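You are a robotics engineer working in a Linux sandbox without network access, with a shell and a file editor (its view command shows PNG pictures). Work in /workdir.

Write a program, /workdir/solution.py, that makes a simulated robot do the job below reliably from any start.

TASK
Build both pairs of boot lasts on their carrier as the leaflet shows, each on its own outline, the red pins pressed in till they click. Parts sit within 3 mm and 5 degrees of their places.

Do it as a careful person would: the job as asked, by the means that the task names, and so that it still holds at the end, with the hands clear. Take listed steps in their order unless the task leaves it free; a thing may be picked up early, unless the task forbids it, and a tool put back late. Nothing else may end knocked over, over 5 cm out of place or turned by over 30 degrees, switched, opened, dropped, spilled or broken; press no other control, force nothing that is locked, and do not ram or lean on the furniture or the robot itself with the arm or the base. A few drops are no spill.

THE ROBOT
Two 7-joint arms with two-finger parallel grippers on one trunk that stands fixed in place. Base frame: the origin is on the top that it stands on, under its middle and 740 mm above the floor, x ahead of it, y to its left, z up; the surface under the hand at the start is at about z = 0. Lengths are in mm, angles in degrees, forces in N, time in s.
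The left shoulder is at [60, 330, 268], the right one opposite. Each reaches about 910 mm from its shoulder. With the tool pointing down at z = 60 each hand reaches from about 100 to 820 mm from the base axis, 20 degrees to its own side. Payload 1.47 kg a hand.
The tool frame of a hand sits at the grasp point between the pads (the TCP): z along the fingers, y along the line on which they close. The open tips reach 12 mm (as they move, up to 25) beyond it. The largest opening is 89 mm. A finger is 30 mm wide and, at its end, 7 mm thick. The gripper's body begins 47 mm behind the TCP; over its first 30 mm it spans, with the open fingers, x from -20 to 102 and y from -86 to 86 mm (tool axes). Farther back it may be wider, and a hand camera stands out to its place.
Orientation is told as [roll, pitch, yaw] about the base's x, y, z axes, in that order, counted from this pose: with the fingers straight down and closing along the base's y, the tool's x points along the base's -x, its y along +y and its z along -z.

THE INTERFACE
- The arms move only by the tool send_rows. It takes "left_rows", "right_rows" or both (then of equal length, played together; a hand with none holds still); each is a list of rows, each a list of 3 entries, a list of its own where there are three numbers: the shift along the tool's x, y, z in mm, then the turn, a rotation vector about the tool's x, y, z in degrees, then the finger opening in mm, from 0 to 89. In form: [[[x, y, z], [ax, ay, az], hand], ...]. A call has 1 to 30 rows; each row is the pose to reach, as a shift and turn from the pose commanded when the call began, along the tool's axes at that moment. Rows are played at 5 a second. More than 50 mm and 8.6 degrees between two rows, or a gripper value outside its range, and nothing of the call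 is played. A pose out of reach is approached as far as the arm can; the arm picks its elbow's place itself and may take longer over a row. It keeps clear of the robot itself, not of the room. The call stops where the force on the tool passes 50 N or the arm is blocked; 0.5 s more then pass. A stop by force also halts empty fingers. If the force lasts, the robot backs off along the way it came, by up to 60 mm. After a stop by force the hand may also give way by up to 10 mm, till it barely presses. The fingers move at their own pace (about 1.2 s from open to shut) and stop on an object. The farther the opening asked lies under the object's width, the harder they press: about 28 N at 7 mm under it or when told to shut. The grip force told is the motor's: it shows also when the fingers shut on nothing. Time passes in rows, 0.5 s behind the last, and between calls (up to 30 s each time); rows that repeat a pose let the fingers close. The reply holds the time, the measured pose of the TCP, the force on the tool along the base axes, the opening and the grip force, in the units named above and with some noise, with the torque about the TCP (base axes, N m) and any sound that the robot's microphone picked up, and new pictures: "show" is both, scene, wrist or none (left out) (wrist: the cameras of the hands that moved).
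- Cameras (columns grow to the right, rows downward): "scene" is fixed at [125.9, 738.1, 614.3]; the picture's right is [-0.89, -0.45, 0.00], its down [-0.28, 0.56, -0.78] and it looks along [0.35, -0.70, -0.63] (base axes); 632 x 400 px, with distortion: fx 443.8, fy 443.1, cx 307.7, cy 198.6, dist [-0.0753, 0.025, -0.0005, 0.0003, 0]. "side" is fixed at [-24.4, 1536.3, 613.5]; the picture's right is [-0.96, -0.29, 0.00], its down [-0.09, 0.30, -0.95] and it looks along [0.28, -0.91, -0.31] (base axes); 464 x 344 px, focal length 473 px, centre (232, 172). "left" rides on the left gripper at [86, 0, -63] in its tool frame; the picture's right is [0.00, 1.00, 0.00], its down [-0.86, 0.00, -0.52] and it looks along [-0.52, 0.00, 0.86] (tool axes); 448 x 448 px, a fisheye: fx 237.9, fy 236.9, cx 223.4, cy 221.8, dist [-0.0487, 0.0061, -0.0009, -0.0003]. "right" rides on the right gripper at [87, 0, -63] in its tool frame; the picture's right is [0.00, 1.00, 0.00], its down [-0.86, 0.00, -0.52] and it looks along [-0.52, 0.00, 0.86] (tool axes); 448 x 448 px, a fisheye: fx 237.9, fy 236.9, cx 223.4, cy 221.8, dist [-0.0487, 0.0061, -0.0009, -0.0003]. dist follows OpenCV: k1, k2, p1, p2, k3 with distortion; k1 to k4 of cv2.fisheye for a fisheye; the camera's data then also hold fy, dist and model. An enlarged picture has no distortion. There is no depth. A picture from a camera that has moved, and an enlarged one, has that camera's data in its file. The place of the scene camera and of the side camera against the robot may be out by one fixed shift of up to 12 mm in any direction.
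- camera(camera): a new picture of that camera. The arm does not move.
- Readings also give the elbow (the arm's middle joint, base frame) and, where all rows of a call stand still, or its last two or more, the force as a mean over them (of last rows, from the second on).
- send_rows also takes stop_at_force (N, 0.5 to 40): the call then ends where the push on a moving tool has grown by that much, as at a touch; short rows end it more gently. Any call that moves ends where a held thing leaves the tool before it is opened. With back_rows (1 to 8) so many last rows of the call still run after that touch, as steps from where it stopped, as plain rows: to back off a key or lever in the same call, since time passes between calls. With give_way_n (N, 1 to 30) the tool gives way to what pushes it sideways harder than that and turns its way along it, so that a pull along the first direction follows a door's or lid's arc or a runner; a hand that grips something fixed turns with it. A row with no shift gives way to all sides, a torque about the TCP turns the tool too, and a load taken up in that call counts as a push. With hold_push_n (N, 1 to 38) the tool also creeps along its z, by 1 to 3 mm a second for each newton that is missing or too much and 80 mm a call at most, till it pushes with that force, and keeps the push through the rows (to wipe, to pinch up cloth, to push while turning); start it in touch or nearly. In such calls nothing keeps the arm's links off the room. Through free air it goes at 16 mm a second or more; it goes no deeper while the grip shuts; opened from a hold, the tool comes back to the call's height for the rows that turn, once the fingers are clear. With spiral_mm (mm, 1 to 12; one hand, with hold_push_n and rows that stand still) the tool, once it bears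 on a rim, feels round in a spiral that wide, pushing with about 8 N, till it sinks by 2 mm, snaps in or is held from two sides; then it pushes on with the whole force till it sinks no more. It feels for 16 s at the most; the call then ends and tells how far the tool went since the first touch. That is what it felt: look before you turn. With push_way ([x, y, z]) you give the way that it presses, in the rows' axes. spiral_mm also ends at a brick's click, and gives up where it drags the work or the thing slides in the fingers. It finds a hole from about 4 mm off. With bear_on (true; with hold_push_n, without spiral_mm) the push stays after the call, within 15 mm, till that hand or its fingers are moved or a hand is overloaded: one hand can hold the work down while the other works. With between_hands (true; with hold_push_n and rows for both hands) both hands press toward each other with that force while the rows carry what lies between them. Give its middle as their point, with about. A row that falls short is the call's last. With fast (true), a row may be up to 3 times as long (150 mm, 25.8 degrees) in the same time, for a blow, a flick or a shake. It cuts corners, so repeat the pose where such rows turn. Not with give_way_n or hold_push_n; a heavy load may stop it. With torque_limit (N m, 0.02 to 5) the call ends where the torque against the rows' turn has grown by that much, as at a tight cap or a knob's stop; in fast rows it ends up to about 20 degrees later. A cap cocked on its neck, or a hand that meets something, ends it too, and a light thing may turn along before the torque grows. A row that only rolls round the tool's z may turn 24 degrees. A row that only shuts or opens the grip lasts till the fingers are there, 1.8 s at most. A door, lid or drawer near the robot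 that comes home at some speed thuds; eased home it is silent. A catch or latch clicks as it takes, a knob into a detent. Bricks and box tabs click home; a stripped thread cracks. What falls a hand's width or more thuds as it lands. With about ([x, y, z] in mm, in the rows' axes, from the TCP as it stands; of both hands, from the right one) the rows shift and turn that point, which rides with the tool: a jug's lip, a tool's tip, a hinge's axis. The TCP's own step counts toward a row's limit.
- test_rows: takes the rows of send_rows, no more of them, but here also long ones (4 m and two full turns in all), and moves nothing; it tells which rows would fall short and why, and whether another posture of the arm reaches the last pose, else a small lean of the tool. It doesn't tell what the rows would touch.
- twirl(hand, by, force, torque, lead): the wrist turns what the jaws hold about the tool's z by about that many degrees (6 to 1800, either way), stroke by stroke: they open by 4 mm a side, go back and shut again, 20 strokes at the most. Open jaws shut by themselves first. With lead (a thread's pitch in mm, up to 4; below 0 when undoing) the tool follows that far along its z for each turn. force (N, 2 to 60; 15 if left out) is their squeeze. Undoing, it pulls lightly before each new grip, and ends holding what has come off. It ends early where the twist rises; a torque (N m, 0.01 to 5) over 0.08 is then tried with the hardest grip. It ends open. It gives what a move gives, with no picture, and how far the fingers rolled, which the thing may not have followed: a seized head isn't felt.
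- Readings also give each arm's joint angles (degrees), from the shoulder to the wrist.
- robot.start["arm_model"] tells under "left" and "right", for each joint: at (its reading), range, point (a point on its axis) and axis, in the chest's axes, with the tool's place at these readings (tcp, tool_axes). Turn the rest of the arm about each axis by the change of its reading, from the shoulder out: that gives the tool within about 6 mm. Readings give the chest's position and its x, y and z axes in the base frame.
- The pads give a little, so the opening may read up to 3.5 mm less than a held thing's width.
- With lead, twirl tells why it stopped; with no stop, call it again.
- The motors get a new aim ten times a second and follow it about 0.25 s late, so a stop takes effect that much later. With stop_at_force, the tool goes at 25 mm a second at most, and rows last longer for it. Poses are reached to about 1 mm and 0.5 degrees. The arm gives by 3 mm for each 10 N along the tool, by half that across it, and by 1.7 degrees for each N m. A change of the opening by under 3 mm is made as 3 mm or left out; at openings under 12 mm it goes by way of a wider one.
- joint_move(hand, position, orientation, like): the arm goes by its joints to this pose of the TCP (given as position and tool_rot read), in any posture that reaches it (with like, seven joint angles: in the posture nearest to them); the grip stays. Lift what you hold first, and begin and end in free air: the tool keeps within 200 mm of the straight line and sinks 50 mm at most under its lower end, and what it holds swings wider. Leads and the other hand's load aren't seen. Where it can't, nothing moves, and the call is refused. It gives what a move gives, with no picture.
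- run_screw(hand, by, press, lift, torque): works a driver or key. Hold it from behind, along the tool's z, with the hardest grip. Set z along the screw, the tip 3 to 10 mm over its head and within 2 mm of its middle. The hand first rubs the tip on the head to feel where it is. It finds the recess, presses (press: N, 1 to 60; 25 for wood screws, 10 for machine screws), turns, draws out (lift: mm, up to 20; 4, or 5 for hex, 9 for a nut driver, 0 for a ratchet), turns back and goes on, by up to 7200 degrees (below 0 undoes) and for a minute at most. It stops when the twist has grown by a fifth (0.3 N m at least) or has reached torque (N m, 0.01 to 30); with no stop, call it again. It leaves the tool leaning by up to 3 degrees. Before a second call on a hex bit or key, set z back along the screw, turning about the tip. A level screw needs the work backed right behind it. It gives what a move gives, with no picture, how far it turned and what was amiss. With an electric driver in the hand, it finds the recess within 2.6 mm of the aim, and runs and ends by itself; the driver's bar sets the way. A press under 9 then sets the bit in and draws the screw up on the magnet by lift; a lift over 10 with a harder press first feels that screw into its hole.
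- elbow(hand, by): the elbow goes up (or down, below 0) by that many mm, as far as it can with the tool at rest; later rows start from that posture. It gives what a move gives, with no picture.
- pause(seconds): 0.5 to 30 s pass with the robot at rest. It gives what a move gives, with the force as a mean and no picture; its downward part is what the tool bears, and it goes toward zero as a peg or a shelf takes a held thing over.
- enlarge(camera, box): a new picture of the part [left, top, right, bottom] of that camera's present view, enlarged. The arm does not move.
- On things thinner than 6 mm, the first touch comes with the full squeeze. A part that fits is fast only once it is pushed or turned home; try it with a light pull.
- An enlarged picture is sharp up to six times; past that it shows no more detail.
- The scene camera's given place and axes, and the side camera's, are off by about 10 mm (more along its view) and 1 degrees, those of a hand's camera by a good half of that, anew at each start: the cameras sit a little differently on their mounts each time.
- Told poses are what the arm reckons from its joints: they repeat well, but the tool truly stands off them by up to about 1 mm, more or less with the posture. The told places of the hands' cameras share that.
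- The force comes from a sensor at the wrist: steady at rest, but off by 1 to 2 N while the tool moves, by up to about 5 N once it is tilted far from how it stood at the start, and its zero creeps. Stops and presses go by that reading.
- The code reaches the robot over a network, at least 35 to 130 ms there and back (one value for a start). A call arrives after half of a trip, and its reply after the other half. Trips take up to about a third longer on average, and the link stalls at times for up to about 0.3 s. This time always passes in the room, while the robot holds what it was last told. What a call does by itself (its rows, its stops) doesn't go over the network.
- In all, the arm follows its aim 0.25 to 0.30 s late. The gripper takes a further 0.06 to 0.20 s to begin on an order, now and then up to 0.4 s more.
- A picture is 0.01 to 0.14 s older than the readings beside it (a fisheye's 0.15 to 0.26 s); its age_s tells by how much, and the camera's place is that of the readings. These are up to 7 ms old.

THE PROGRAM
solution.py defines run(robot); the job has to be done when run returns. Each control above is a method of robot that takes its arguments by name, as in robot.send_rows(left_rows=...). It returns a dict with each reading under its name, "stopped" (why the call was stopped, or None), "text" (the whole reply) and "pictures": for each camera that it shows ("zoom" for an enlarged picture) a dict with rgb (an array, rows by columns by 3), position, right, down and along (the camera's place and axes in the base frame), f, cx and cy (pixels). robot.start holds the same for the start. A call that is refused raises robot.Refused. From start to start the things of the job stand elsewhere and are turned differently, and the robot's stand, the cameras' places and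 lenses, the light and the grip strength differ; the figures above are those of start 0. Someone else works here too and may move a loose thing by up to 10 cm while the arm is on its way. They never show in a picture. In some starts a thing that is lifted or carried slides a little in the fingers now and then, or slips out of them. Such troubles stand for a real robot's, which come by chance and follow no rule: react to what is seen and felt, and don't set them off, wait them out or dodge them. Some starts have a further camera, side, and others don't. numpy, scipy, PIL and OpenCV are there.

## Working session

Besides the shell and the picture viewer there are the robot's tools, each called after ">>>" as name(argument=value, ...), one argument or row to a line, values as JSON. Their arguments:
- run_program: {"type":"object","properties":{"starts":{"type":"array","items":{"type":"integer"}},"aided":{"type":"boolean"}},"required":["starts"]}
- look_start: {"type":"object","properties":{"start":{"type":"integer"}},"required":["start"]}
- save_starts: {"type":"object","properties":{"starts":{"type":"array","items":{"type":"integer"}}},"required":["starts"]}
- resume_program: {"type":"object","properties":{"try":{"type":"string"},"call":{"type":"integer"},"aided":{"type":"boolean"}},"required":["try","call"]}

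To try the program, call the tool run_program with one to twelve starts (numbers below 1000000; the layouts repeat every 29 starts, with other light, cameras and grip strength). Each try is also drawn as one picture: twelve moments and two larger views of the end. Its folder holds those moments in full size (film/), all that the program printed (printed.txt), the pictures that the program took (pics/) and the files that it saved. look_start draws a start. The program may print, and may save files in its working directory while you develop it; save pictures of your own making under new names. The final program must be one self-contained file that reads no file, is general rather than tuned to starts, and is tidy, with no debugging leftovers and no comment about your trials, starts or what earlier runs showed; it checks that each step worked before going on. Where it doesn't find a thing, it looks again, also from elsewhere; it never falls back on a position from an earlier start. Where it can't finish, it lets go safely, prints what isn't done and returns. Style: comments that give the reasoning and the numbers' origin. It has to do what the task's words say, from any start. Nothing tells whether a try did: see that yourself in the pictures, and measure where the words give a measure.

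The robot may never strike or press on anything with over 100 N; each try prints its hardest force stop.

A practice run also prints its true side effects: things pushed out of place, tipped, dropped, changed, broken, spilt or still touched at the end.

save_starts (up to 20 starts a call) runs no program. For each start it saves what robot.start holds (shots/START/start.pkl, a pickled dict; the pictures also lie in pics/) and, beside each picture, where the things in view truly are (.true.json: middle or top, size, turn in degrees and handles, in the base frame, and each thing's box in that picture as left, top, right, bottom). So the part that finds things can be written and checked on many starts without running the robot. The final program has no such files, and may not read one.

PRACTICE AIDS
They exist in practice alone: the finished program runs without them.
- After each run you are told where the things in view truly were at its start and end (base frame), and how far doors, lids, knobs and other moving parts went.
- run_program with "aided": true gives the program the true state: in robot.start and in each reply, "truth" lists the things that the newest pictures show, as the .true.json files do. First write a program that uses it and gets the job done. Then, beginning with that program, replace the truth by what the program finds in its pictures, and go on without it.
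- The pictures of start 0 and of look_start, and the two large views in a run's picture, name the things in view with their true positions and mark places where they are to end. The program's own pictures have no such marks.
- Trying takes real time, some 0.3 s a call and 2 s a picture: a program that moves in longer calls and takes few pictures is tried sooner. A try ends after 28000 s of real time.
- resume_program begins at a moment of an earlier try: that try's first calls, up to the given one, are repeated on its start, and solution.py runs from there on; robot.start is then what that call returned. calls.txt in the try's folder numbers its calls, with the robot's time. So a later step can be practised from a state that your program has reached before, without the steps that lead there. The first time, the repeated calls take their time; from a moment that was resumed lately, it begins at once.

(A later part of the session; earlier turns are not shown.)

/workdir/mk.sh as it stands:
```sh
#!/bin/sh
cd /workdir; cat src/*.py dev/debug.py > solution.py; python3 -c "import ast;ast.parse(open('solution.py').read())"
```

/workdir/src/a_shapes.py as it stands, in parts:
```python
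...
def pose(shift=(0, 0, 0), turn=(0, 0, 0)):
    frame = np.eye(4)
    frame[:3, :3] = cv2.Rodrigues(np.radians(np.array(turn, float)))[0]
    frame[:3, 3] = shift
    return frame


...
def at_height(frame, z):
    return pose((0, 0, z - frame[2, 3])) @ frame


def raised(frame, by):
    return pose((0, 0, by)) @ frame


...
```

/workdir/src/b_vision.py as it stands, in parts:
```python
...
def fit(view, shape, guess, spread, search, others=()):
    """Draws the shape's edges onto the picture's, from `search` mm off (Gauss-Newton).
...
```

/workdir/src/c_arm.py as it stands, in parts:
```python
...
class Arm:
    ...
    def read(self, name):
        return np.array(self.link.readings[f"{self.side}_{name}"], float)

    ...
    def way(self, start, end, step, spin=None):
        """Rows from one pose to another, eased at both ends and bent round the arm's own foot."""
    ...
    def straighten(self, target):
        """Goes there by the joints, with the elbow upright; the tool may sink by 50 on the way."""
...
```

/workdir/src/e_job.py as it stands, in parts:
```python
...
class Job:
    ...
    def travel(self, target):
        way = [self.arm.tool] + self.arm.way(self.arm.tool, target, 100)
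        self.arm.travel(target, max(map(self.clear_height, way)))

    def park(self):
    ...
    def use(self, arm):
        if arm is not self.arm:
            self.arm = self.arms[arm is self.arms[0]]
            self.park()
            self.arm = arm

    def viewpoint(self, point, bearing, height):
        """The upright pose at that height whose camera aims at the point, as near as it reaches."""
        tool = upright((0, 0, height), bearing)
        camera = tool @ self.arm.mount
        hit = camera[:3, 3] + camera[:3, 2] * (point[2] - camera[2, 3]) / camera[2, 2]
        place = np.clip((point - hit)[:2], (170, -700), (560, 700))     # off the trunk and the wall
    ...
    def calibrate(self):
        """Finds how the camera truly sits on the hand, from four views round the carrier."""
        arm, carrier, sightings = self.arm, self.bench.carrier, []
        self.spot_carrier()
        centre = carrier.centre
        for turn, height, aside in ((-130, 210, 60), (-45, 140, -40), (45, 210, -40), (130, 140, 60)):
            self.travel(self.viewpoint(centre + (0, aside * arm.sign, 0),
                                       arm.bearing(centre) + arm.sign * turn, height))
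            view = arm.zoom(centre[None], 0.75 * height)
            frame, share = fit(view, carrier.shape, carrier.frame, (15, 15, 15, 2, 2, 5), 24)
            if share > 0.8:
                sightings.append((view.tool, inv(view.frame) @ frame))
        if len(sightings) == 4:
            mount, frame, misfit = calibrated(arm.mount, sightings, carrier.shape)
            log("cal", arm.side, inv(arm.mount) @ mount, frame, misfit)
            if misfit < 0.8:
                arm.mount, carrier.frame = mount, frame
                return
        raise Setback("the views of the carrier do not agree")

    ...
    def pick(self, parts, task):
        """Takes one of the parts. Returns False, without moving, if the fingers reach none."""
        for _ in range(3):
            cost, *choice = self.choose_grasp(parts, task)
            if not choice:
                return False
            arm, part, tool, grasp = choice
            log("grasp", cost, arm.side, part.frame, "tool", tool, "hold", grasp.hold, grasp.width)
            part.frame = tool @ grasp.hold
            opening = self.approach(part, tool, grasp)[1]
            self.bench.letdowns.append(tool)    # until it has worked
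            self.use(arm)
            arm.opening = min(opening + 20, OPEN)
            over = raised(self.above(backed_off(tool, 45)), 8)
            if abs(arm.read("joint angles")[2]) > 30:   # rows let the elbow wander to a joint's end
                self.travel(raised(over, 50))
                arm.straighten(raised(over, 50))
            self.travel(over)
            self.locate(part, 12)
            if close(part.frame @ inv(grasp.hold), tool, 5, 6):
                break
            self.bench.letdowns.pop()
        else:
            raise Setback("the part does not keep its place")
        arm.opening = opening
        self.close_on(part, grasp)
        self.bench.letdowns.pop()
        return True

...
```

View /workdir/start0/pics/000_scene.png

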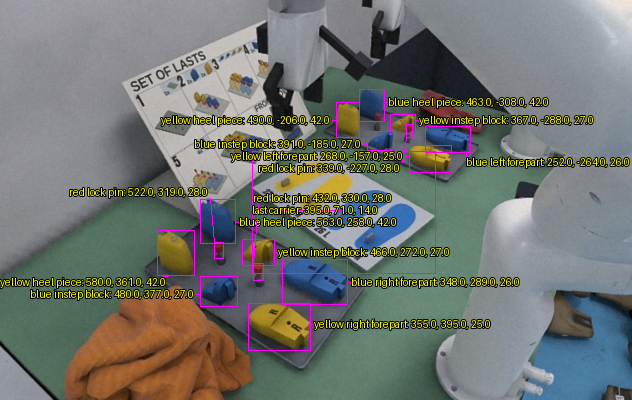

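>>> run_program(
  starts=[0,3],
)

```text
start 0: the program ran to its end; ended at 138 s after 70 calls; force stops 0; side effects: none; picture: runs/014_start0/film.png
truly, at the start (base frame, mm): last carrier middle [395.0, 71.0, 14.0], turned 160.0 degrees; yellow heel piece middle [580.0, 361.0, 42.0], turned -5.0 degrees; yellow left forepart middle [268.0, -157.0, 25.0], turned -10.0 degrees; yellow instep block middle [466.0, 272.0, 27.0], turned -5.0 degrees; yellow heel piece middle [490.0, -206.0, 42.0], turned -15.0 degrees; yellow right forepart middle [355.0, 395.0, 25.0], turned -10.0 degrees; yellow instep block middle [367.0, -288.0, 27.0], turned -15.0 degrees; blue heel piece middle [563.0, 258.0, 42.0], turned -7.0 degrees; blue left forepart middle [252.0, -264.0, 26.0], turned -12.0 degrees; blue instep block middle [480.0, 377.0, 27.0], turned -7.0 degrees; blue heel piece middle [463.0, -308.0, 42.0], turned -16.0 degrees; blue right forepart middle [348.0, 289.0, 26.0], turned -11.0 degrees; blue instep block middle [391.0, -185.0, 27.0], turned -16.0 degrees; red lock pin middle [432.0, 330.0, 28.0], turned 82.0 degrees; red lock pin middle [522.0, 319.0, 28.0], turned 82.0 degrees; red lock pin middle [339.0, -227.0, 28.0], turned 77.0 degrees
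truly, at the end (base frame, mm): last carrier middle [395.0, 71.0, 14.0], turned 160.0 degrees; yellow heel piece middle [580.0, 361.0, 42.0], turned -5.0 degrees; yellow left forepart middle [268.0, -157.0, 25.0], turned -10.0 degrees; yellow instep block middle [466.0, 272.0, 27.0], turned -5.0 degrees; yellow heel piece middle [490.0, -206.0, 42.0], turned -15.0 degrees; yellow right forepart middle [355.0, 395.0, 25.0], turned -10.0 degrees; yellow instep block middle [367.0, -288.0, 27.0], turned -15.0 degrees; blue heel piece middle [563.0, 258.0, 42.0], turned -7.0 degrees; blue left forepart middle [252.0, -264.0, 26.0], turned -12.0 degrees; blue instep block middle [480.0, 377.0, 27.0], turned -7.0 degrees; blue heel piece middle [463.0, -308.0, 42.0], turned -16.0 degrees; blue right forepart middle [348.0, 289.0, 26.0], turned -11.0 degrees; blue instep block middle [391.0, -185.0, 27.0], turned -16.0 degrees; red lock pin middle [432.0, 330.0, 28.0], turned 82.0 degrees; red lock pin middle [522.0, 319.0, 28.0], turned 82.0 degrees; red lock pin middle [339.0, -227.0, 28.0], turned 77.0 degrees
Not done: the yellow heel piece of last 1
real 136 calls 70 sim 137.7

start 3: the program ran to its end; ended at 134 s after 70 calls; force stops 0; side effects: none; picture: runs/014_start3/film.png
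truly, at the start (base frame, mm): last carrier middle [400.0, -17.0, 14.0], turned -97.0 degrees; yellow heel piece middle [533.0, 302.0, 42.0], turned -5.0 degrees; yellow left forepart middle [239.0, -239.0, 25.0], turned -6.0 degrees; yellow instep block middle [418.0, 214.0, 27.0], turned -5.0 degrees; yellow heel piece middle [464.0, -273.0, 42.0], turned -11.0 degrees; yellow right forepart middle [309.0, 338.0, 25.0], turned -10.0 degrees; yellow instep block middle [347.0, -363.0, 27.0], turned -11.0 degrees; blue heel piece middle [514.0, 199.0, 42.0], turned -7.0 degrees; blue left forepart middle [230.0, -347.0, 26.0], turned -8.0 degrees; blue instep block middle [433.0, 319.0, 27.0], turned -7.0 degrees; blue heel piece middle [444.0, -376.0, 42.0], turned -12.0 degrees; blue right forepart middle [300.0, 233.0, 26.0], turned -11.0 degrees; blue instep block middle [364.0, -258.0, 27.0], turned -12.0 degrees; red lock pin middle [385.0, 273.0, 28.0], turned 82.0 degrees; red lock pin middle [474.0, 260.0, 28.0], turned 82.0 degrees; red lock pin middle [315.0, -305.0, 28.0], turned 81.0 degrees
truly, at the end (base frame, mm): last carrier middle [400.0, -17.0, 14.0], turned -97.0 degrees; yellow heel piece middle [533.0, 302.0, 42.0], turned -5.0 degrees; yellow left forepart middle [239.0, -239.0, 25.0], turned -6.0 degrees; yellow instep block middle [418.0, 214.0, 27.0], turned -5.0 degrees; yellow heel piece middle [464.0, -273.0, 42.0], turned -11.0 degrees; yellow right forepart middle [309.0, 338.0, 25.0], turned -10.0 degrees; yellow instep block middle [347.0, -363.0, 27.0], turned -11.0 degrees; blue heel piece middle [514.0, 199.0, 42.0], turned -7.0 degrees; blue left forepart middle [230.0, -347.0, 26.0], turned -8.0 degrees; blue instep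 block middle [433.0, 319.0, 27.0], turned -7.0 degrees; blue heel piece middle [444.0, -376.0, 42.0], turned -12.0 degrees; blue right forepart middle [300.0, 233.0, 26.0], turned -11.0 degrees; blue instep block middle [364.0, -258.0, 27.0], turned -12.0 degrees; red lock pin middle [385.0, 273.0, 28.0], turned 82.0 degrees; red lock pin middle [474.0, 260.0, 28.0], turned 82.0 degrees; red lock pin middle [315.0, -305.0, 28.0], turned 81.0 degrees
Not done: the yellow heel piece of last 1
real 133 calls 70 sim 134.4
```

```bash
cd /workdir && cut -c1-220 runs/014_start0/log.txt | tail -60
```

```text
 11   22.7    fit carrier 1.00 [-3.5 -6.9  0.1]r[-0.3 -0.1 -0. ]
 12   26.6    J left [60.8, -12.5, -32.4, 143.9, -9.1, 46.9, 126.9] [391.8, 151.9, 139.9] [0.1, -0.1, -88.4]
 13   26.6    fit carrier 0.96 [ 1.  -5.4  0.2]r[-0.  -0.3 -0.1]
 13   26.6 cal left [ 2.  -4.2 12.8]r[-0.   0.1  0.3] [394.7  70.9  12.1]r[ -0.   -0.  159.5] 0.11
 14   31.0    J left [74.5, -32.5, -54.0, 122.3, -26.2, 79.3, 18.8] [450.1, 281.7, 290.2] [0.0, 0.1, 168.4]
 17   32.8    fit carrier 1.00 [ 1.8 -1.   0.1]r[ 0. -0. -0.]
 18   32.8 spot yellow 0 [364.5 395.2  35. ] ('yellow right forepart', 1.0) [313.1 401.6   6. ]r[  0.1   0.  -10. ]
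 19   32.8 spot yellow 0 [470.3 277.4  35. ] ('yellow instep block', 1.0) [448.2 273.3 -23.7]r[-0.2  0.2 -4.9]
 20   32.8 spot yellow 0 [586.3 360.5  35. ] ('yellow heel piece', 1.0) [606.2 358.4   5.7]r[-0.   0.1 -4.9]
 21   32.8 spot yellow 0 [664.1 175.1  35. ] None None
 22   32.8 spot blue 0 [357.  292.5  35. ] ('blue right forepart', 1.0) [298.4 296.9   6.3]r[ -0.3   0.7 -10.8]
 23   32.8 spot blue 0 [484.7 376.   35. ] ('blue instep block', 1.0) [463.  379.2 -25.8]r[-0.  -0.2 -6.8]
 24   32.8 spot blue 0 [567.3 255.9  35. ] ('blue heel piece', 1.0) [591.9 254.4   5.5]r[ 0.  -0.  -6.9]
 25   32.8 spot red 0 [428.8 330.   35. ] ('red pin', 0.9178743961352657) [431.  330.7   0.2]r[ 0.8 -0.9  5.7]
 26   32.8 spot red 0 [520.8 316.9  35. ] ('red pin', 0.9951690821256038) [521.3 317.8  -0. ]r[ 0.2 -0.5  0.4]
 29   48.2    J right [18.8, -4.3, 11.1, 111.6, 0.8, 72.5, 29.9] [455.1, -99.8, 289.0] [0.0, 0.2, 179.8]
 30   48.2    fit carrier 0.96 [ 2.3  0.1 -3.7]r[-0.5  0.3 -0.1]
 31   54.5    J right [34.6, -5.6, 14.5, 125.1, 1.2, 60.4, -116.9] [343.6, 0.9, 215.3] [-0.3, -0.2, -14.6]
 33   55.9    fit carrier 0.32 [-0.1  3.2 -1.3]r[ 0.7 -0.5 -0.2]
 34   59.8    J right [47.8, 26.0, 7.1, 97.1, -3.7, 57.1, -37.7] [403.3, 138.0, 140.6] [0.0, 0.0, -86.2]
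 35   59.8    fit carrier 0.98 [11.9 -8.7 -0.2]r[ 0.1 -0.8  0. ]
 36   63.7    J right [52.0, 28.6, -7.1, 81.5, 4.0, 70.2, 40.2] [477.5, 114.1, 209.7] [-0.2, -0.3, -175.8]
 37   63.7    fit carrier 0.97 [ 0.2 -0.  -0.7]r[0.1 0.1 0. ]
 38   67.6    J right [59.2, 6.1, -17.9, 125.3, 2.2, 48.7, 120.6] [409.9, -20.5, 140.3] [-0.2, 0.1, 99.3]
 39   67.6    fit carrier 0.99 [ 9.2 12.3 -0.4]r[ 0.8  0.2 -0. ]
 39   67.6 SETBACK calibration the views of the carrier do not agree
 40   67.6    fit carrier 0.97 [ 2.8  0.8 -4.5]r[ 0.2  0.4 -0.1]
 41   74.0    J right [56.4, -3.3, -8.6, 128.3, -0.5, 54.9, -35.2] [354.3, -6.6, 183.6] [0.0, 0.1, -96.7]
 42   77.8    J right [60.3, -8.1, -8.3, 128.7, -1.5, 59.3, -126.6] [321.4, 0.3, 210.6] [-0.1, -0.1, -0.5]
 43   77.8    fit carrier 1.00 [13.  -9.1  0. ]r[ 0.3 -0.9 -0.1]
 44   81.7    J right [65.3, 24.0, -12.6, 100.8, 6.3, 56.3, -44.2] [389.3, 129.9, 139.4] [-0.3, -0.2, -85.6]
 45   81.7    fit carrier 0.18 [ 3.7 -6.4  1. ]r[-0.6 -0.3 -1.9]
 46   85.6    J right [69.0, 27.5, -28.2, 86.6, 13.7, 69.0, 34.1] [465.4, 105.6, 209.6] [-0.3, 0.1, -175.5]
 47   85.6    fit carrier 1.00 [ -8.2 -11.5  -0.5]r[-0.5 -0.  -0. ]
 48   89.5    J right [85.2, 4.8, -44.0, 128.1, 4.2, 48.5, 118.9] [398.9, -28.8, 140.9] [0.0, 0.2, 99.7]
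 49   89.5    fit carrier 1.00 [0.2 0.1 0.1]r[0.2 0.2 0. ]
 49   89.5 SETBACK calibration the views of the carrier do not agree
 50   89.5    fit carrier 0.95 [ 2.7  0.8 -4.7]r[ 0.3  0.4 -0.1]
 51   96.0    J right [92.1, -6.3, -43.5, 129.6, -5.0, 54.8, -32.1] [349.3, -10.6, 183.9] [-0.1, 0.4, -96.3]
 52   99.8    J right [101.6, -12.1, -47.4, 128.5, -10.5, 60.2, -119.3] [321.0, 0.2, 210.6] [-0.2, -0.2, -0.6]
 53   99.8    fit carrier 1.00 [13.1 -9.3  0.2]r[ 0.2 -0.9 -0.1]
 54  103.7    J right [95.2, 33.1, -49.5, 99.6, 28.4, 61.0, -58.8] [390.1, 129.9, 139.4] [-0.3, -0.1, -85.3]
 55  103.7    fit carrier 0.15 [ 4.1 -7.5  0.7]r[ 0.  -0.7 -1.9]
 56  107.6    J right [91.8, 42.0, -64.5, 84.4, 38.2, 77.4, 20.3] [465.3, 106.7, 209.7] [-0.1, 0.2, -175.4]
 57  107.6    fit carrier 1.00 [ -8.7 -12.7   0.4]r[-0.7  0.  -0.1]
 58  111.5    J right [121.7, 47.3, -91.7, 124.3, 51.9, 68.9, 84.6] [397.8, -29.7, 140.6] [0.3, 0.1, 99.5]
 59  111.5    fit carrier 1.00 [ 0.4 -0.3  0.6]r[ 0.1  0.1 -0.1]
 59  111.5 SETBACK calibration the views of the carrier do not agree
 60  111.5    fit carrier 0.95 [ 2.9  0.5 -4.4]r[ 0.2  0.4 -0.2]
 61  117.9    J right [152.9, 16.1, -108.3, 129.3, 17.8, 56.7, -49.5] [349.2, -10.3, 184.8] [0.7, 0.1, -96.4]
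 62  121.7    J right [160.8, 20.6, -114.7, 127.9, 21.3, 62.7, -144.9] [321.5, 0.5, 209.9] [0.1, 0.2, -0.6]
 63  121.7    fit carrier 1.00 [13.  -9.  -0.1]r[ 0.2 -0.9 -0. ]
 64  125.6    J right [105.9, 44.2, -66.7, 98.3, 43.9, 68.2, -67.9] [389.1, 130.2, 139.2] [-0.4, 0.0, -85.0]
 65  125.6    fit carrier 0.16 [ 3.5 -5.7  0.3]r[-0.6 -0.4 -1.9]
 66  129.5    J right [96.6, 53.3, -79.4, 83.1, 52.3, 85.5, 14.4] [464.7, 106.7, 211.0] [-0.1, 0.2, -175.9]
 67  129.5    fit carrier 1.00 [ -8.8 -12.2   0.4]r[-0.7 -0.   0.1]
 68  133.4    J right [120.2, 61.9, -96.6, 123.1, 62.9, 80.0, 77.9] [398.7, -30.0, 140.4] [-0.1, -0.1, 99.9]
 69  133.4    fit carrier 1.00 [-0.2  0.3  0.5]r[0.  0.2 0. ]
 69  133.4 SETBACK calibration the views of the carrier do not agree
 70  137.7    J right [112.0, 36.3, -155.2, 140.5, 15.0, 73.9, -51.5] [308.2, -518.6, 261.6] [0.0, -0.1, 179.7]
```

```bash
cd /workdir && python3 - <<'E'
import re
p='src/e_job.py'; s=open(p).read()
s=s.replace("""            frame, share = fit(view, carrier.shape, carrier.frame, (15, 15, 15, 2, 2, 5), 24)
            if share > 0.8:
                sightings.append((view.tool, inv(view.frame) @ frame))
""","""            for shift in sorted(np.mgrid[-24:25:12, -24:25:12, 0:1].reshape(3, -1).T, key=norm):
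                frame, share = fit(view, carrier.shape, pose(shift) @ carrier.frame,
                                   (15, 15, 15, 2, 2, 5), 16)
                if share > 0.8:
                    sightings.append((view.tool, inv(view.frame) @ frame))
                    break
""")
s=s.replace("""        way = [self.arm.tool] + self.arm.way(self.arm.tool, target, 100)
        self.arm.travel(target, max(map(self.clear_height, way)))
""","""        arm = self.arm
        height = max(map(self.clear_height, [arm.tool] + arm.way(arm.tool, target, 100)))
        if abs(arm.read("joint angles")[2]) > (60 if self.bench.held else 30):
            # Rows let the elbow wander, in time as far as a joint's end.
            high = at_height(target, max(target[2, 3], height + 55))
            arm.travel(high, height)
            arm.straighten(high)
        arm.travel(target, height)
""")
s=s.replace("""            if abs(arm.read("joint angles")[2]) > 30:   # rows let the elbow wander to a joint's end
                self.travel(raised(over, 50))
                arm.straighten(raised(over, 50))
""","")
open(p,'w').write(s)
E
./mk.sh; rm -rf runs/00[3-9]* runs/014*
```

```text
(no output)
```

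>>> run_program(
  starts=[0,3],
)

```text
start 0: the program ran to its end; ended at 863 s after 539 calls; force stops 0; side effects: none; picture: runs/015_start0/film.png
truly, at the start (base frame, mm): last carrier middle [395.0, 71.0, 14.0], turned 160.0 degrees; yellow heel piece middle [580.0, 361.0, 42.0], turned -5.0 degrees; yellow left forepart middle [268.0, -157.0, 25.0], turned -10.0 degrees; yellow instep block middle [466.0, 272.0, 27.0], turned -5.0 degrees; yellow heel piece middle [490.0, -206.0, 42.0], turned -15.0 degrees; yellow right forepart middle [355.0, 395.0, 25.0], turned -10.0 degrees; yellow instep block middle [367.0, -288.0, 27.0], turned -15.0 degrees; blue heel piece middle [563.0, 258.0, 42.0], turned -7.0 degrees; blue left forepart middle [252.0, -264.0, 26.0], turned -12.0 degrees; blue instep block middle [480.0, 377.0, 27.0], turned -7.0 degrees; blue heel piece middle [463.0, -308.0, 42.0], turned -16.0 degrees; blue right forepart middle [348.0, 289.0, 26.0], turned -11.0 degrees; blue instep block middle [391.0, -185.0, 27.0], turned -16.0 degrees; red lock pin middle [432.0, 330.0, 28.0], turned 82.0 degrees; red lock pin middle [522.0, 319.0, 28.0], turned 82.0 degrees; red lock pin middle [339.0, -227.0, 28.0], turned 77.0 degrees
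truly, at the end (base frame, mm): last carrier middle [395.0, 71.0, 14.0], turned 160.0 degrees; yellow heel piece middle [447.0, 97.0, 49.0], turned -111.0 degrees; yellow left forepart middle [497.0, 5.0, 32.0], turned -111.0 degrees; yellow instep block middle [509.0, 29.0, 72.0], turned -109.0 degrees; yellow heel piece middle [523.0, 71.0, 50.0], turned -109.0 degrees; yellow right forepart middle [424.0, 31.0, 32.0], turned -110.0 degrees; yellow instep block middle [161.0, 171.0, 22.0], turned 60.0 degrees; blue heel piece middle [373.0, 128.0, 49.0], turned -110.0 degrees; blue left forepart middle [344.0, 52.0, 33.0], turned -110.0 degrees; blue instep block middle [480.0, 377.0, 27.0], turned -7.0 degrees; blue heel piece middle [298.0, 156.0, 49.0], turned -110.0 degrees; blue right forepart middle [273.0, 80.0, 33.0], turned -111.0 degrees; blue instep block middle [391.0, -185.0, 27.0], turned -16.0 degrees; red lock pin middle [432.0, 330.0, 28.0], turned 82.0 degrees; red lock pin middle [522.0, 319.0, 28.0], turned 82.0 degrees; red lock pin middle [339.0, -227.0, 28.0], turned 77.0 degrees
Not done: the yellow heel piece of last 1
real 1049 calls 539 sim 863.1

start 3: the program ran to its end; ended at 893 s after 475 calls; force stops 1, the hardest at 56 N; side effects: last pin is still touched; picture: runs/015_start3/film.png
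truly, at the start (base frame, mm): last carrier middle [400.0, -17.0, 14.0], turned -97.0 degrees; yellow heel piece middle [533.0, 302.0, 42.0], turned -5.0 degrees; yellow left forepart middle [239.0, -239.0, 25.0], turned -6.0 degrees; yellow instep block middle [418.0, 214.0, 27.0], turned -5.0 degrees; yellow heel piece middle [464.0, -273.0, 42.0], turned -11.0 degrees; yellow right forepart middle [309.0, 338.0, 25.0], turned -10.0 degrees; yellow instep block middle [347.0, -363.0, 27.0], turned -11.0 degrees; blue heel piece middle [514.0, 199.0, 42.0], turned -7.0 degrees; blue left forepart middle [230.0, -347.0, 26.0], turned -8.0 degrees; blue instep block middle [433.0, 319.0, 27.0], turned -7.0 degrees; blue heel piece middle [444.0, -376.0, 42.0], turned -12.0 degrees; blue right forepart middle [300.0, 233.0, 26.0], turned -11.0 degrees; blue instep block middle [364.0, -258.0, 27.0], turned -12.0 degrees; red lock pin middle [385.0, 273.0, 28.0], turned 82.0 degrees; red lock pin middle [474.0, 260.0, 28.0], turned 82.0 degrees; red lock pin middle [315.0, -305.0, 28.0], turned 81.0 degrees
truly, at the end (base frame, mm): last carrier middle [401.0, -17.0, 14.0], turned -97.0 degrees; yellow heel piece middle [373.0, 108.0, 49.0], turned -6.0 degrees; yellow left forepart middle [444.0, 99.0, 32.0], turned -6.0 degrees; yellow instep block middle [418.0, 104.0, 64.0], turned -5.0 degrees; yellow heel piece middle [363.0, 28.0, 49.0], turned -6.0 degrees; yellow right forepart middle [316.0, -521.0, 202.0], turned -8.0 degrees; yellow instep block middle [290.0, -519.0, 234.0], turned -8.0 degrees; blue heel piece middle [340.0, -131.0, 49.0], turned -7.0 degrees; blue left forepart middle [430.0, -63.0, 34.0], turned -7.0 degrees; blue instep block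 middle [387.0, -137.0, 64.0], turned -7.0 degrees; blue heel piece middle [350.0, -51.0, 49.0], turned -6.0 degrees; blue right forepart middle [419.0, -138.0, 34.0], turned -7.0 degrees; blue instep block middle [397.0, -57.0, 64.0], turned -7.0 degrees; red lock pin middle [385.0, 273.0, 28.0], turned 82.0 degrees; red lock pin middle [474.0, 260.0, 28.0], turned 82.0 degrees; red lock pin middle [299.0, -520.0, 222.0], turned 72.0 degrees
Not done: the yellow instep block of last 2
real 1189 calls 475 sim 893.3
```

```bash
cd /workdir && grep -n "=====\|SETBACK" runs/015_start0/log.txt | cut -c1-140 | head -50; echo;  grep -n "=====\|SETBACK" runs/015_start3/log.txt | cut -c1-140
```

```text
45: 62   86.1 ===== ('heel piece', 0) yellow heel piece 1
50: 65   97.8 SETBACK yellow heel piece the part is not where it was
51: 65   97.8 ===== ('heel piece', 0) yellow heel piece 2
74: 90  138.5 ===== ('heel piece', 1) yellow heel piece 1
93:107  171.4 ===== ('heel piece', 2) blue heel piece 1
122:126  205.1 ===== ('heel piece', 3) blue heel piece 1
140:145  240.6 ===== ('forepart', 0) yellow left forepart 1
166:169  284.6 ===== ('forepart', 1) yellow right forepart 1
184:186  320.0 ===== ('forepart', 2) blue left forepart 1
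203:205  361.2 ===== ('forepart', 3) blue right forepart 1
221:222  397.6 ===== ('instep block', 0) yellow instep block 1
259:260  480.6 SETBACK yellow instep block the part is not home
260:260  480.6 ===== ('instep block', 0) yellow instep block 2
302:309  541.3 SETBACK yellow instep block the seat is not as it was
307:313  557.9 ===== ('heel piece', 0) yellow heel piece 3
325:330  578.7 SETBACK yellow heel piece the part is not home
326:330  578.7 ===== ('heel piece', 0) yellow heel piece 4
343:346  599.0 SETBACK yellow heel piece the part is not home
344:346  599.0 ===== ('heel piece', 0) yellow heel piece 5
361:362  619.0 SETBACK yellow heel piece the part is not home
362:362  619.0 ===== ('heel piece', 0) yellow heel piece 6
379:378  639.0 SETBACK yellow heel piece the part is not home
380:378  639.0 ===== ('heel piece', 0) yellow heel piece 7
397:394  659.0 SETBACK yellow heel piece the part is not home
398:394  659.0 ===== ('heel piece', 0) yellow heel piece 8
415:410  679.1 ===== ('instep block', 0) yellow instep block 3
451:451  730.2 SETBACK yellow instep block the seat is not as it was
456:455  747.8 ===== ('heel piece', 0) yellow heel piece 9
478:477  777.2 SETBACK yellow heel piece the part is not home
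479:477  777.2 ===== ('heel piece', 0) yellow heel piece 10
502:498  805.1 SETBACK yellow heel piece the part is not home
503:498  805.1 ===== ('heel piece', 0) yellow heel piece 11
525:518  831.7 SETBACK yellow heel piece the part is not home
526:518  831.7 ===== ('heel piece', 0) yellow heel piece 12
548:538  858.2 SETBACK yellow heel piece the part is not home

48: 59   80.3 ===== ('heel piece', 0) yellow heel piece 1
66: 78  117.1 ===== ('heel piece', 1) yellow heel piece 1
95: 98  153.7 ===== ('heel piece', 2) blue heel piece 1
124:117  185.5 ===== ('heel piece', 3) blue heel piece 1
150:137  221.4 ===== ('forepart', 0) yellow left forepart 1
157:143  233.6 SETBACK yellow left forepart the part slipped out of the fingers
158:143  233.6 ===== ('forepart', 0) yellow left forepart 2
180:168  285.6 ===== ('forepart', 1) yellow right forepart 1
197:184  315.9 ===== ('forepart', 2) blue left forepart 1
206:191  333.5 SETBACK blue left forepart the part slipped out of the fingers
207:191  333.5 ===== ('forepart', 2) blue left forepart 2
235:214  373.5 ===== ('forepart', 3) blue right forepart 1
252:230  403.8 ===== ('instep block', 0) yellow instep block 1
270:249  439.2 ===== ('instep block', 1) yellow instep block 1
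289:266  474.3 ===== ('instep block', 2) blue instep block 1
311:283  507.6 ===== ('instep block', 3) blue instep block 1
319:292  527.1 SETBACK blue instep block the part slipped out of the fingers
320:292  527.1 ===== ('instep block', 3) blue instep block 2
333:309  562.7 ===== ('instep block', 3) blue instep block 3
358:334  620.6 ===== ('pin', 0) red pin 1
395:383  711.8 ===== ('pin', 1) red pin 1
438:426  808.6 SETBACK red pin the part is not home
439:426  808.6 ===== ('pin', 1) red pin 2
494:466  856.7 SETBACK red pin the seat is not as it was
501:468  867.5 SETBACK red pin the part did not come down to the table
508:470  874.8 SETBACK red pin the part did not come down to the table
515:472  882.0 SETBACK red pin the part did not come down to the table
521:474  888.1 SETBACK red pin the part did not come down to the table
```

```bash
cd /workdir && sed -n '45,50p;221,302p' runs/015_start0/log.txt | grep -v " J " | cut -c1-230
```

```text
 62   86.1 ===== ('heel piece', 0) yellow heel piece 1
 62   86.1 grasp 0.26 left [606.6 357.4   6. ]r[-0.   0.1 -5. ] tool [586.8 359.2  44. ]r[180.    0.1  -5. ] hold [20. -0. 38.]r[-180.    0.    0.] 38.93
 65   97.8    fit yellow heel piece 0.09 [-3.5  1.3  3.4]r[ 1.1 -2.4  9.8]
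 65   97.8 SETBACK yellow heel piece the part is not where it was
222  397.6 ===== ('instep block', 0) yellow instep block 1
222  397.6 grasp 0.48 left [448.6 272.6 -24. ]r[-0.2  0.1 -4.9] tool [471.7 270.9  39. ]r[179.8   0.1  -4.9] hold [-23.  -0.  63.]r[-180.    0.    0.] 40.73
224  402.5    fit yellow instep block 0.98 [ 0.1  0.8 -0.6]r[ 0.3  0.2 -0.1]
226  408.4    fit yellow instep block 0.95 [ 0.4 -0.7 -0.1]r[-0.3 -0.3  0.1]
227  410.6 gripped 40.73 40.90
229  416.5    fit yellow instep block 0.89 [-0.  -0.  -0.1]r[ 0.3 -0.1 -0.3]
229  416.5 hold [-22.8  -0.3 -63.3]r[ 0.1 -0.2 -0.4] 40.90
230  416.5    fit yellow heel piece 0.90 [ 0.8 -1.  -0.1]r[ 0.1 -0.1 -0.1]
232  418.7    fit yellow instep block 0.85 [ 0.2  0.1 -0.1]r[ 0.1 -0.2 -0.1]
232  418.7 hold [-22.6  -0.2 -63.4]r[ 0.2 -0.5 -0.5] 40.90
233  422.8 in [ 0.8 -0.1 36. ]r[ 0.2 -0.2 -0.2] F [ 0.1  0.5 -0.1] 40.90
234  422.8    fit yellow instep block 0.87 [-0.2 -0.5 -0. ]r[-0.4  0.2  0.3]
234  422.8 hold [-22.8  -0.7 -63.4]r[-0.2 -0.3 -0.2] 40.90
235  426.9    STOP stopped in row 17 (left hand): the force on the tool changed by as much as was asked; the 
235  426.9 home [ 0.2  0.4 10.2]r[-0.3  0.   0.1] F [ 0.1 -0.5  1.2] 40.90
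238  430.3    fit yellow instep block 0.48 [ 8.7  1.  10.4]r[ 0.7 -2.8 -0.2]
238  430.3    fit yellow instep block 0.90 [3.4 0.8 2.9]r[ 0.4 -3.7  0.1]
238  430.3 settle 0.90 [3.4 0.7 8. ]r[ 0.4 -3.7  0.1] 0
241  440.4    STOP stopped in row 27 (left hand): the force on the tool changed by as much as was asked; the 
241  440.4 pressed 20 4.06 [-0.3 -0.7  0.7] 0
244  443.0    fit yellow instep block 0.51 [ 8.3  1.7 10.6]r[ 0.6 -2.5 -0.6]
244  443.0    fit yellow instep block 0.88 [4.3 0.6 2.7]r[-0.6 -5.   0.3]
244  443.0 settle 0.91 [4.3 0.7 7.7]r[-0.6 -4.9  0.3] 0
247  453.2    STOP stopped in row 28 (left hand): the force on the tool changed by as much as was asked; the 
247  453.2 pressed 20 2.96 [-0.4 -0.2  0.7] 0
250  455.9    fit yellow instep block 0.52 [8.8 2.  9.7]r[ 0.3 -3.3 -0.3]
250  455.9    fit yellow instep block 0.88 [4.2 1.  1.7]r[-0.8 -5.3  0.5]
250  455.9 settle 0.89 [4.2 1.  6.8]r[-0.8 -5.3  0.5] 0
253  466.0    STOP stopped in row 26 (left hand): the force on the tool changed by as much as was asked; the 
253  466.0 pressed 20 2.66 [-0.3 -0.4  0.7] 0
256  468.6    fit yellow instep block 0.35 [3.3 1.3 5.1]r[-0.1 -1.  -0.4]
256  468.6    fit yellow instep block 0.48 [4.6 3.4 4.4]r[ 1.1 -3.1 -0.9]
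256  468.6    fit yellow instep block 0.88 [ 3.5  1.5 -2.7]r[-0.9 -5.5  0.5]
256  468.6 settle 0.89 [3.5 1.5 7.3]r[-0.9 -5.5  0.5] 0
259  479.0    STOP stopped in row 28 (left hand): the force on the tool changed by as much as was asked; the 
259  479.0 pressed 20 2.06 [0.  0.3 0.6] 0
260  480.6 SETBACK yellow instep block the part is not home
260  480.6 ===== ('instep block', 0) yellow instep block 2
264  487.3    fit carrier 0.92 [ 0.  -0.6  0.3]r[-0.  -0.  -0.6]
265  487.3 spot yellow 0 [651.6  76.9  35. ] None None
266  487.3 spot yellow 0 [ 620.6 -128.4   35. ] None None
267  487.3 spot yellow 0 [742.5 -68.1  35. ] None None
268  487.3 spot yellow 0 [776.9 139.7  35. ] None None
268  487.3 spot yellow 1 [651.6  76.9  35. ] None None
269  487.3 spot red 0 [728.6 -86.3  35. ] None None
270  487.3 spot red 0 [769.2 150.   35. ] None None
274  500.0    fit carrier 0.96 [ 0.8  0.1 -0.2]r[0.1 0.  0.1]
275  500.0 spot yellow 0 [685.2  37.8  35. ] None None
276  500.0 spot yellow 0 [ 636.6 -148.7   35. ] None None
277  500.0 spot yellow 0 [672.3 188.   35. ] None None
278  500.0 spot yellow 0 [ 665.  -182.5   35. ] None None
279  500.0 spot red 0 [753.9  99.6  35. ] None None
284  511.2    fit carrier 0.87 [-1.4  0.7  0. ]r[-0.  -0.  -0.2]
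285  511.2 spot yellow 0 [637.7 -94.8  35. ] None None
286  511.2 spot yellow 0 [686.8 114.   35. ] None None
287  511.2 spot yellow 0 [666.7 -90.7  35. ] None None
288  511.2 spot yellow 0 [866.7 -72.4  35. ] None None
289  511.2 spot red 0 [ 835.  -114.4   35. ] None None
289  511.2 grasp 0.70 right [ 350.8 -284.4  -24.3]r[ -0.2   0.1 -14.8] tool [ 374.9 -290.5   38.5]r[179.8   7.6 -14.8] hold [-16.3  -0.   65.6]r[-180.     7.5    0. ] 41.40
294  524.4    fit yellow instep block 0.99 [-0.6  0.6 -0.2]r[ 0.1 -0.1  0. ]
296  530.3    fit yellow instep block 0.97 [-0.2  0.2 -0. ]r[ 0.1  0.2 -0.1]
297  532.4 gripped 41.40 41.20
299  537.9    fit yellow instep block 0.92 [ 0.3  0.2 -0. ]r[-0.  -0.2  0.3]
299  537.9 hold [-16.4   0.4 -66. ]r[ 0.1 -7.7  0.2] 41.20
300  537.9    fit yellow heel piece 0.47 [-4.2  1.5  0.1]r[-0.3  0.2  2.1]
301  537.9    fit carrier 1.00 [ 1.1  0.4 -0.5]r[-0.  -0.   0.7]
303  539.7    fit yellow instep block 0.94 [-0.1 -0.  -0.1]r[-0.  0.  0.]
303  539.7 hold [-16.5   0.4 -66.1]r[ 0.1 -7.6  0.3] 41.20
304  539.7    fit yellow heel piece 0.19 [-0.5  1.4  0.1]r[ 0.1 -0.3  2.4]
305  539.7    fit carrier 0.98 [-0.1 -0.2 -0.1]r[-0.  -0.  -0.1]
307  541.3    fit yellow instep block 0.95 [ 0.  -0.1  0. ]r[-0.1 -0.   0.1]
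307  541.3 hold [-16.4   0.3 -66.1]r[-0.  -7.6  0.3] 41.20
308  541.3    fit yellow heel piece 0.46 [-3.3  3.1  0.4]r[ 0.4 -0.3  1.9]
309  541.3    fit carrier 1.00 [ 0.1  0.1 -0. ]r[ 0.  -0.   0.1]
309  541.3 SETBACK yellow instep block the seat is not as it was
```

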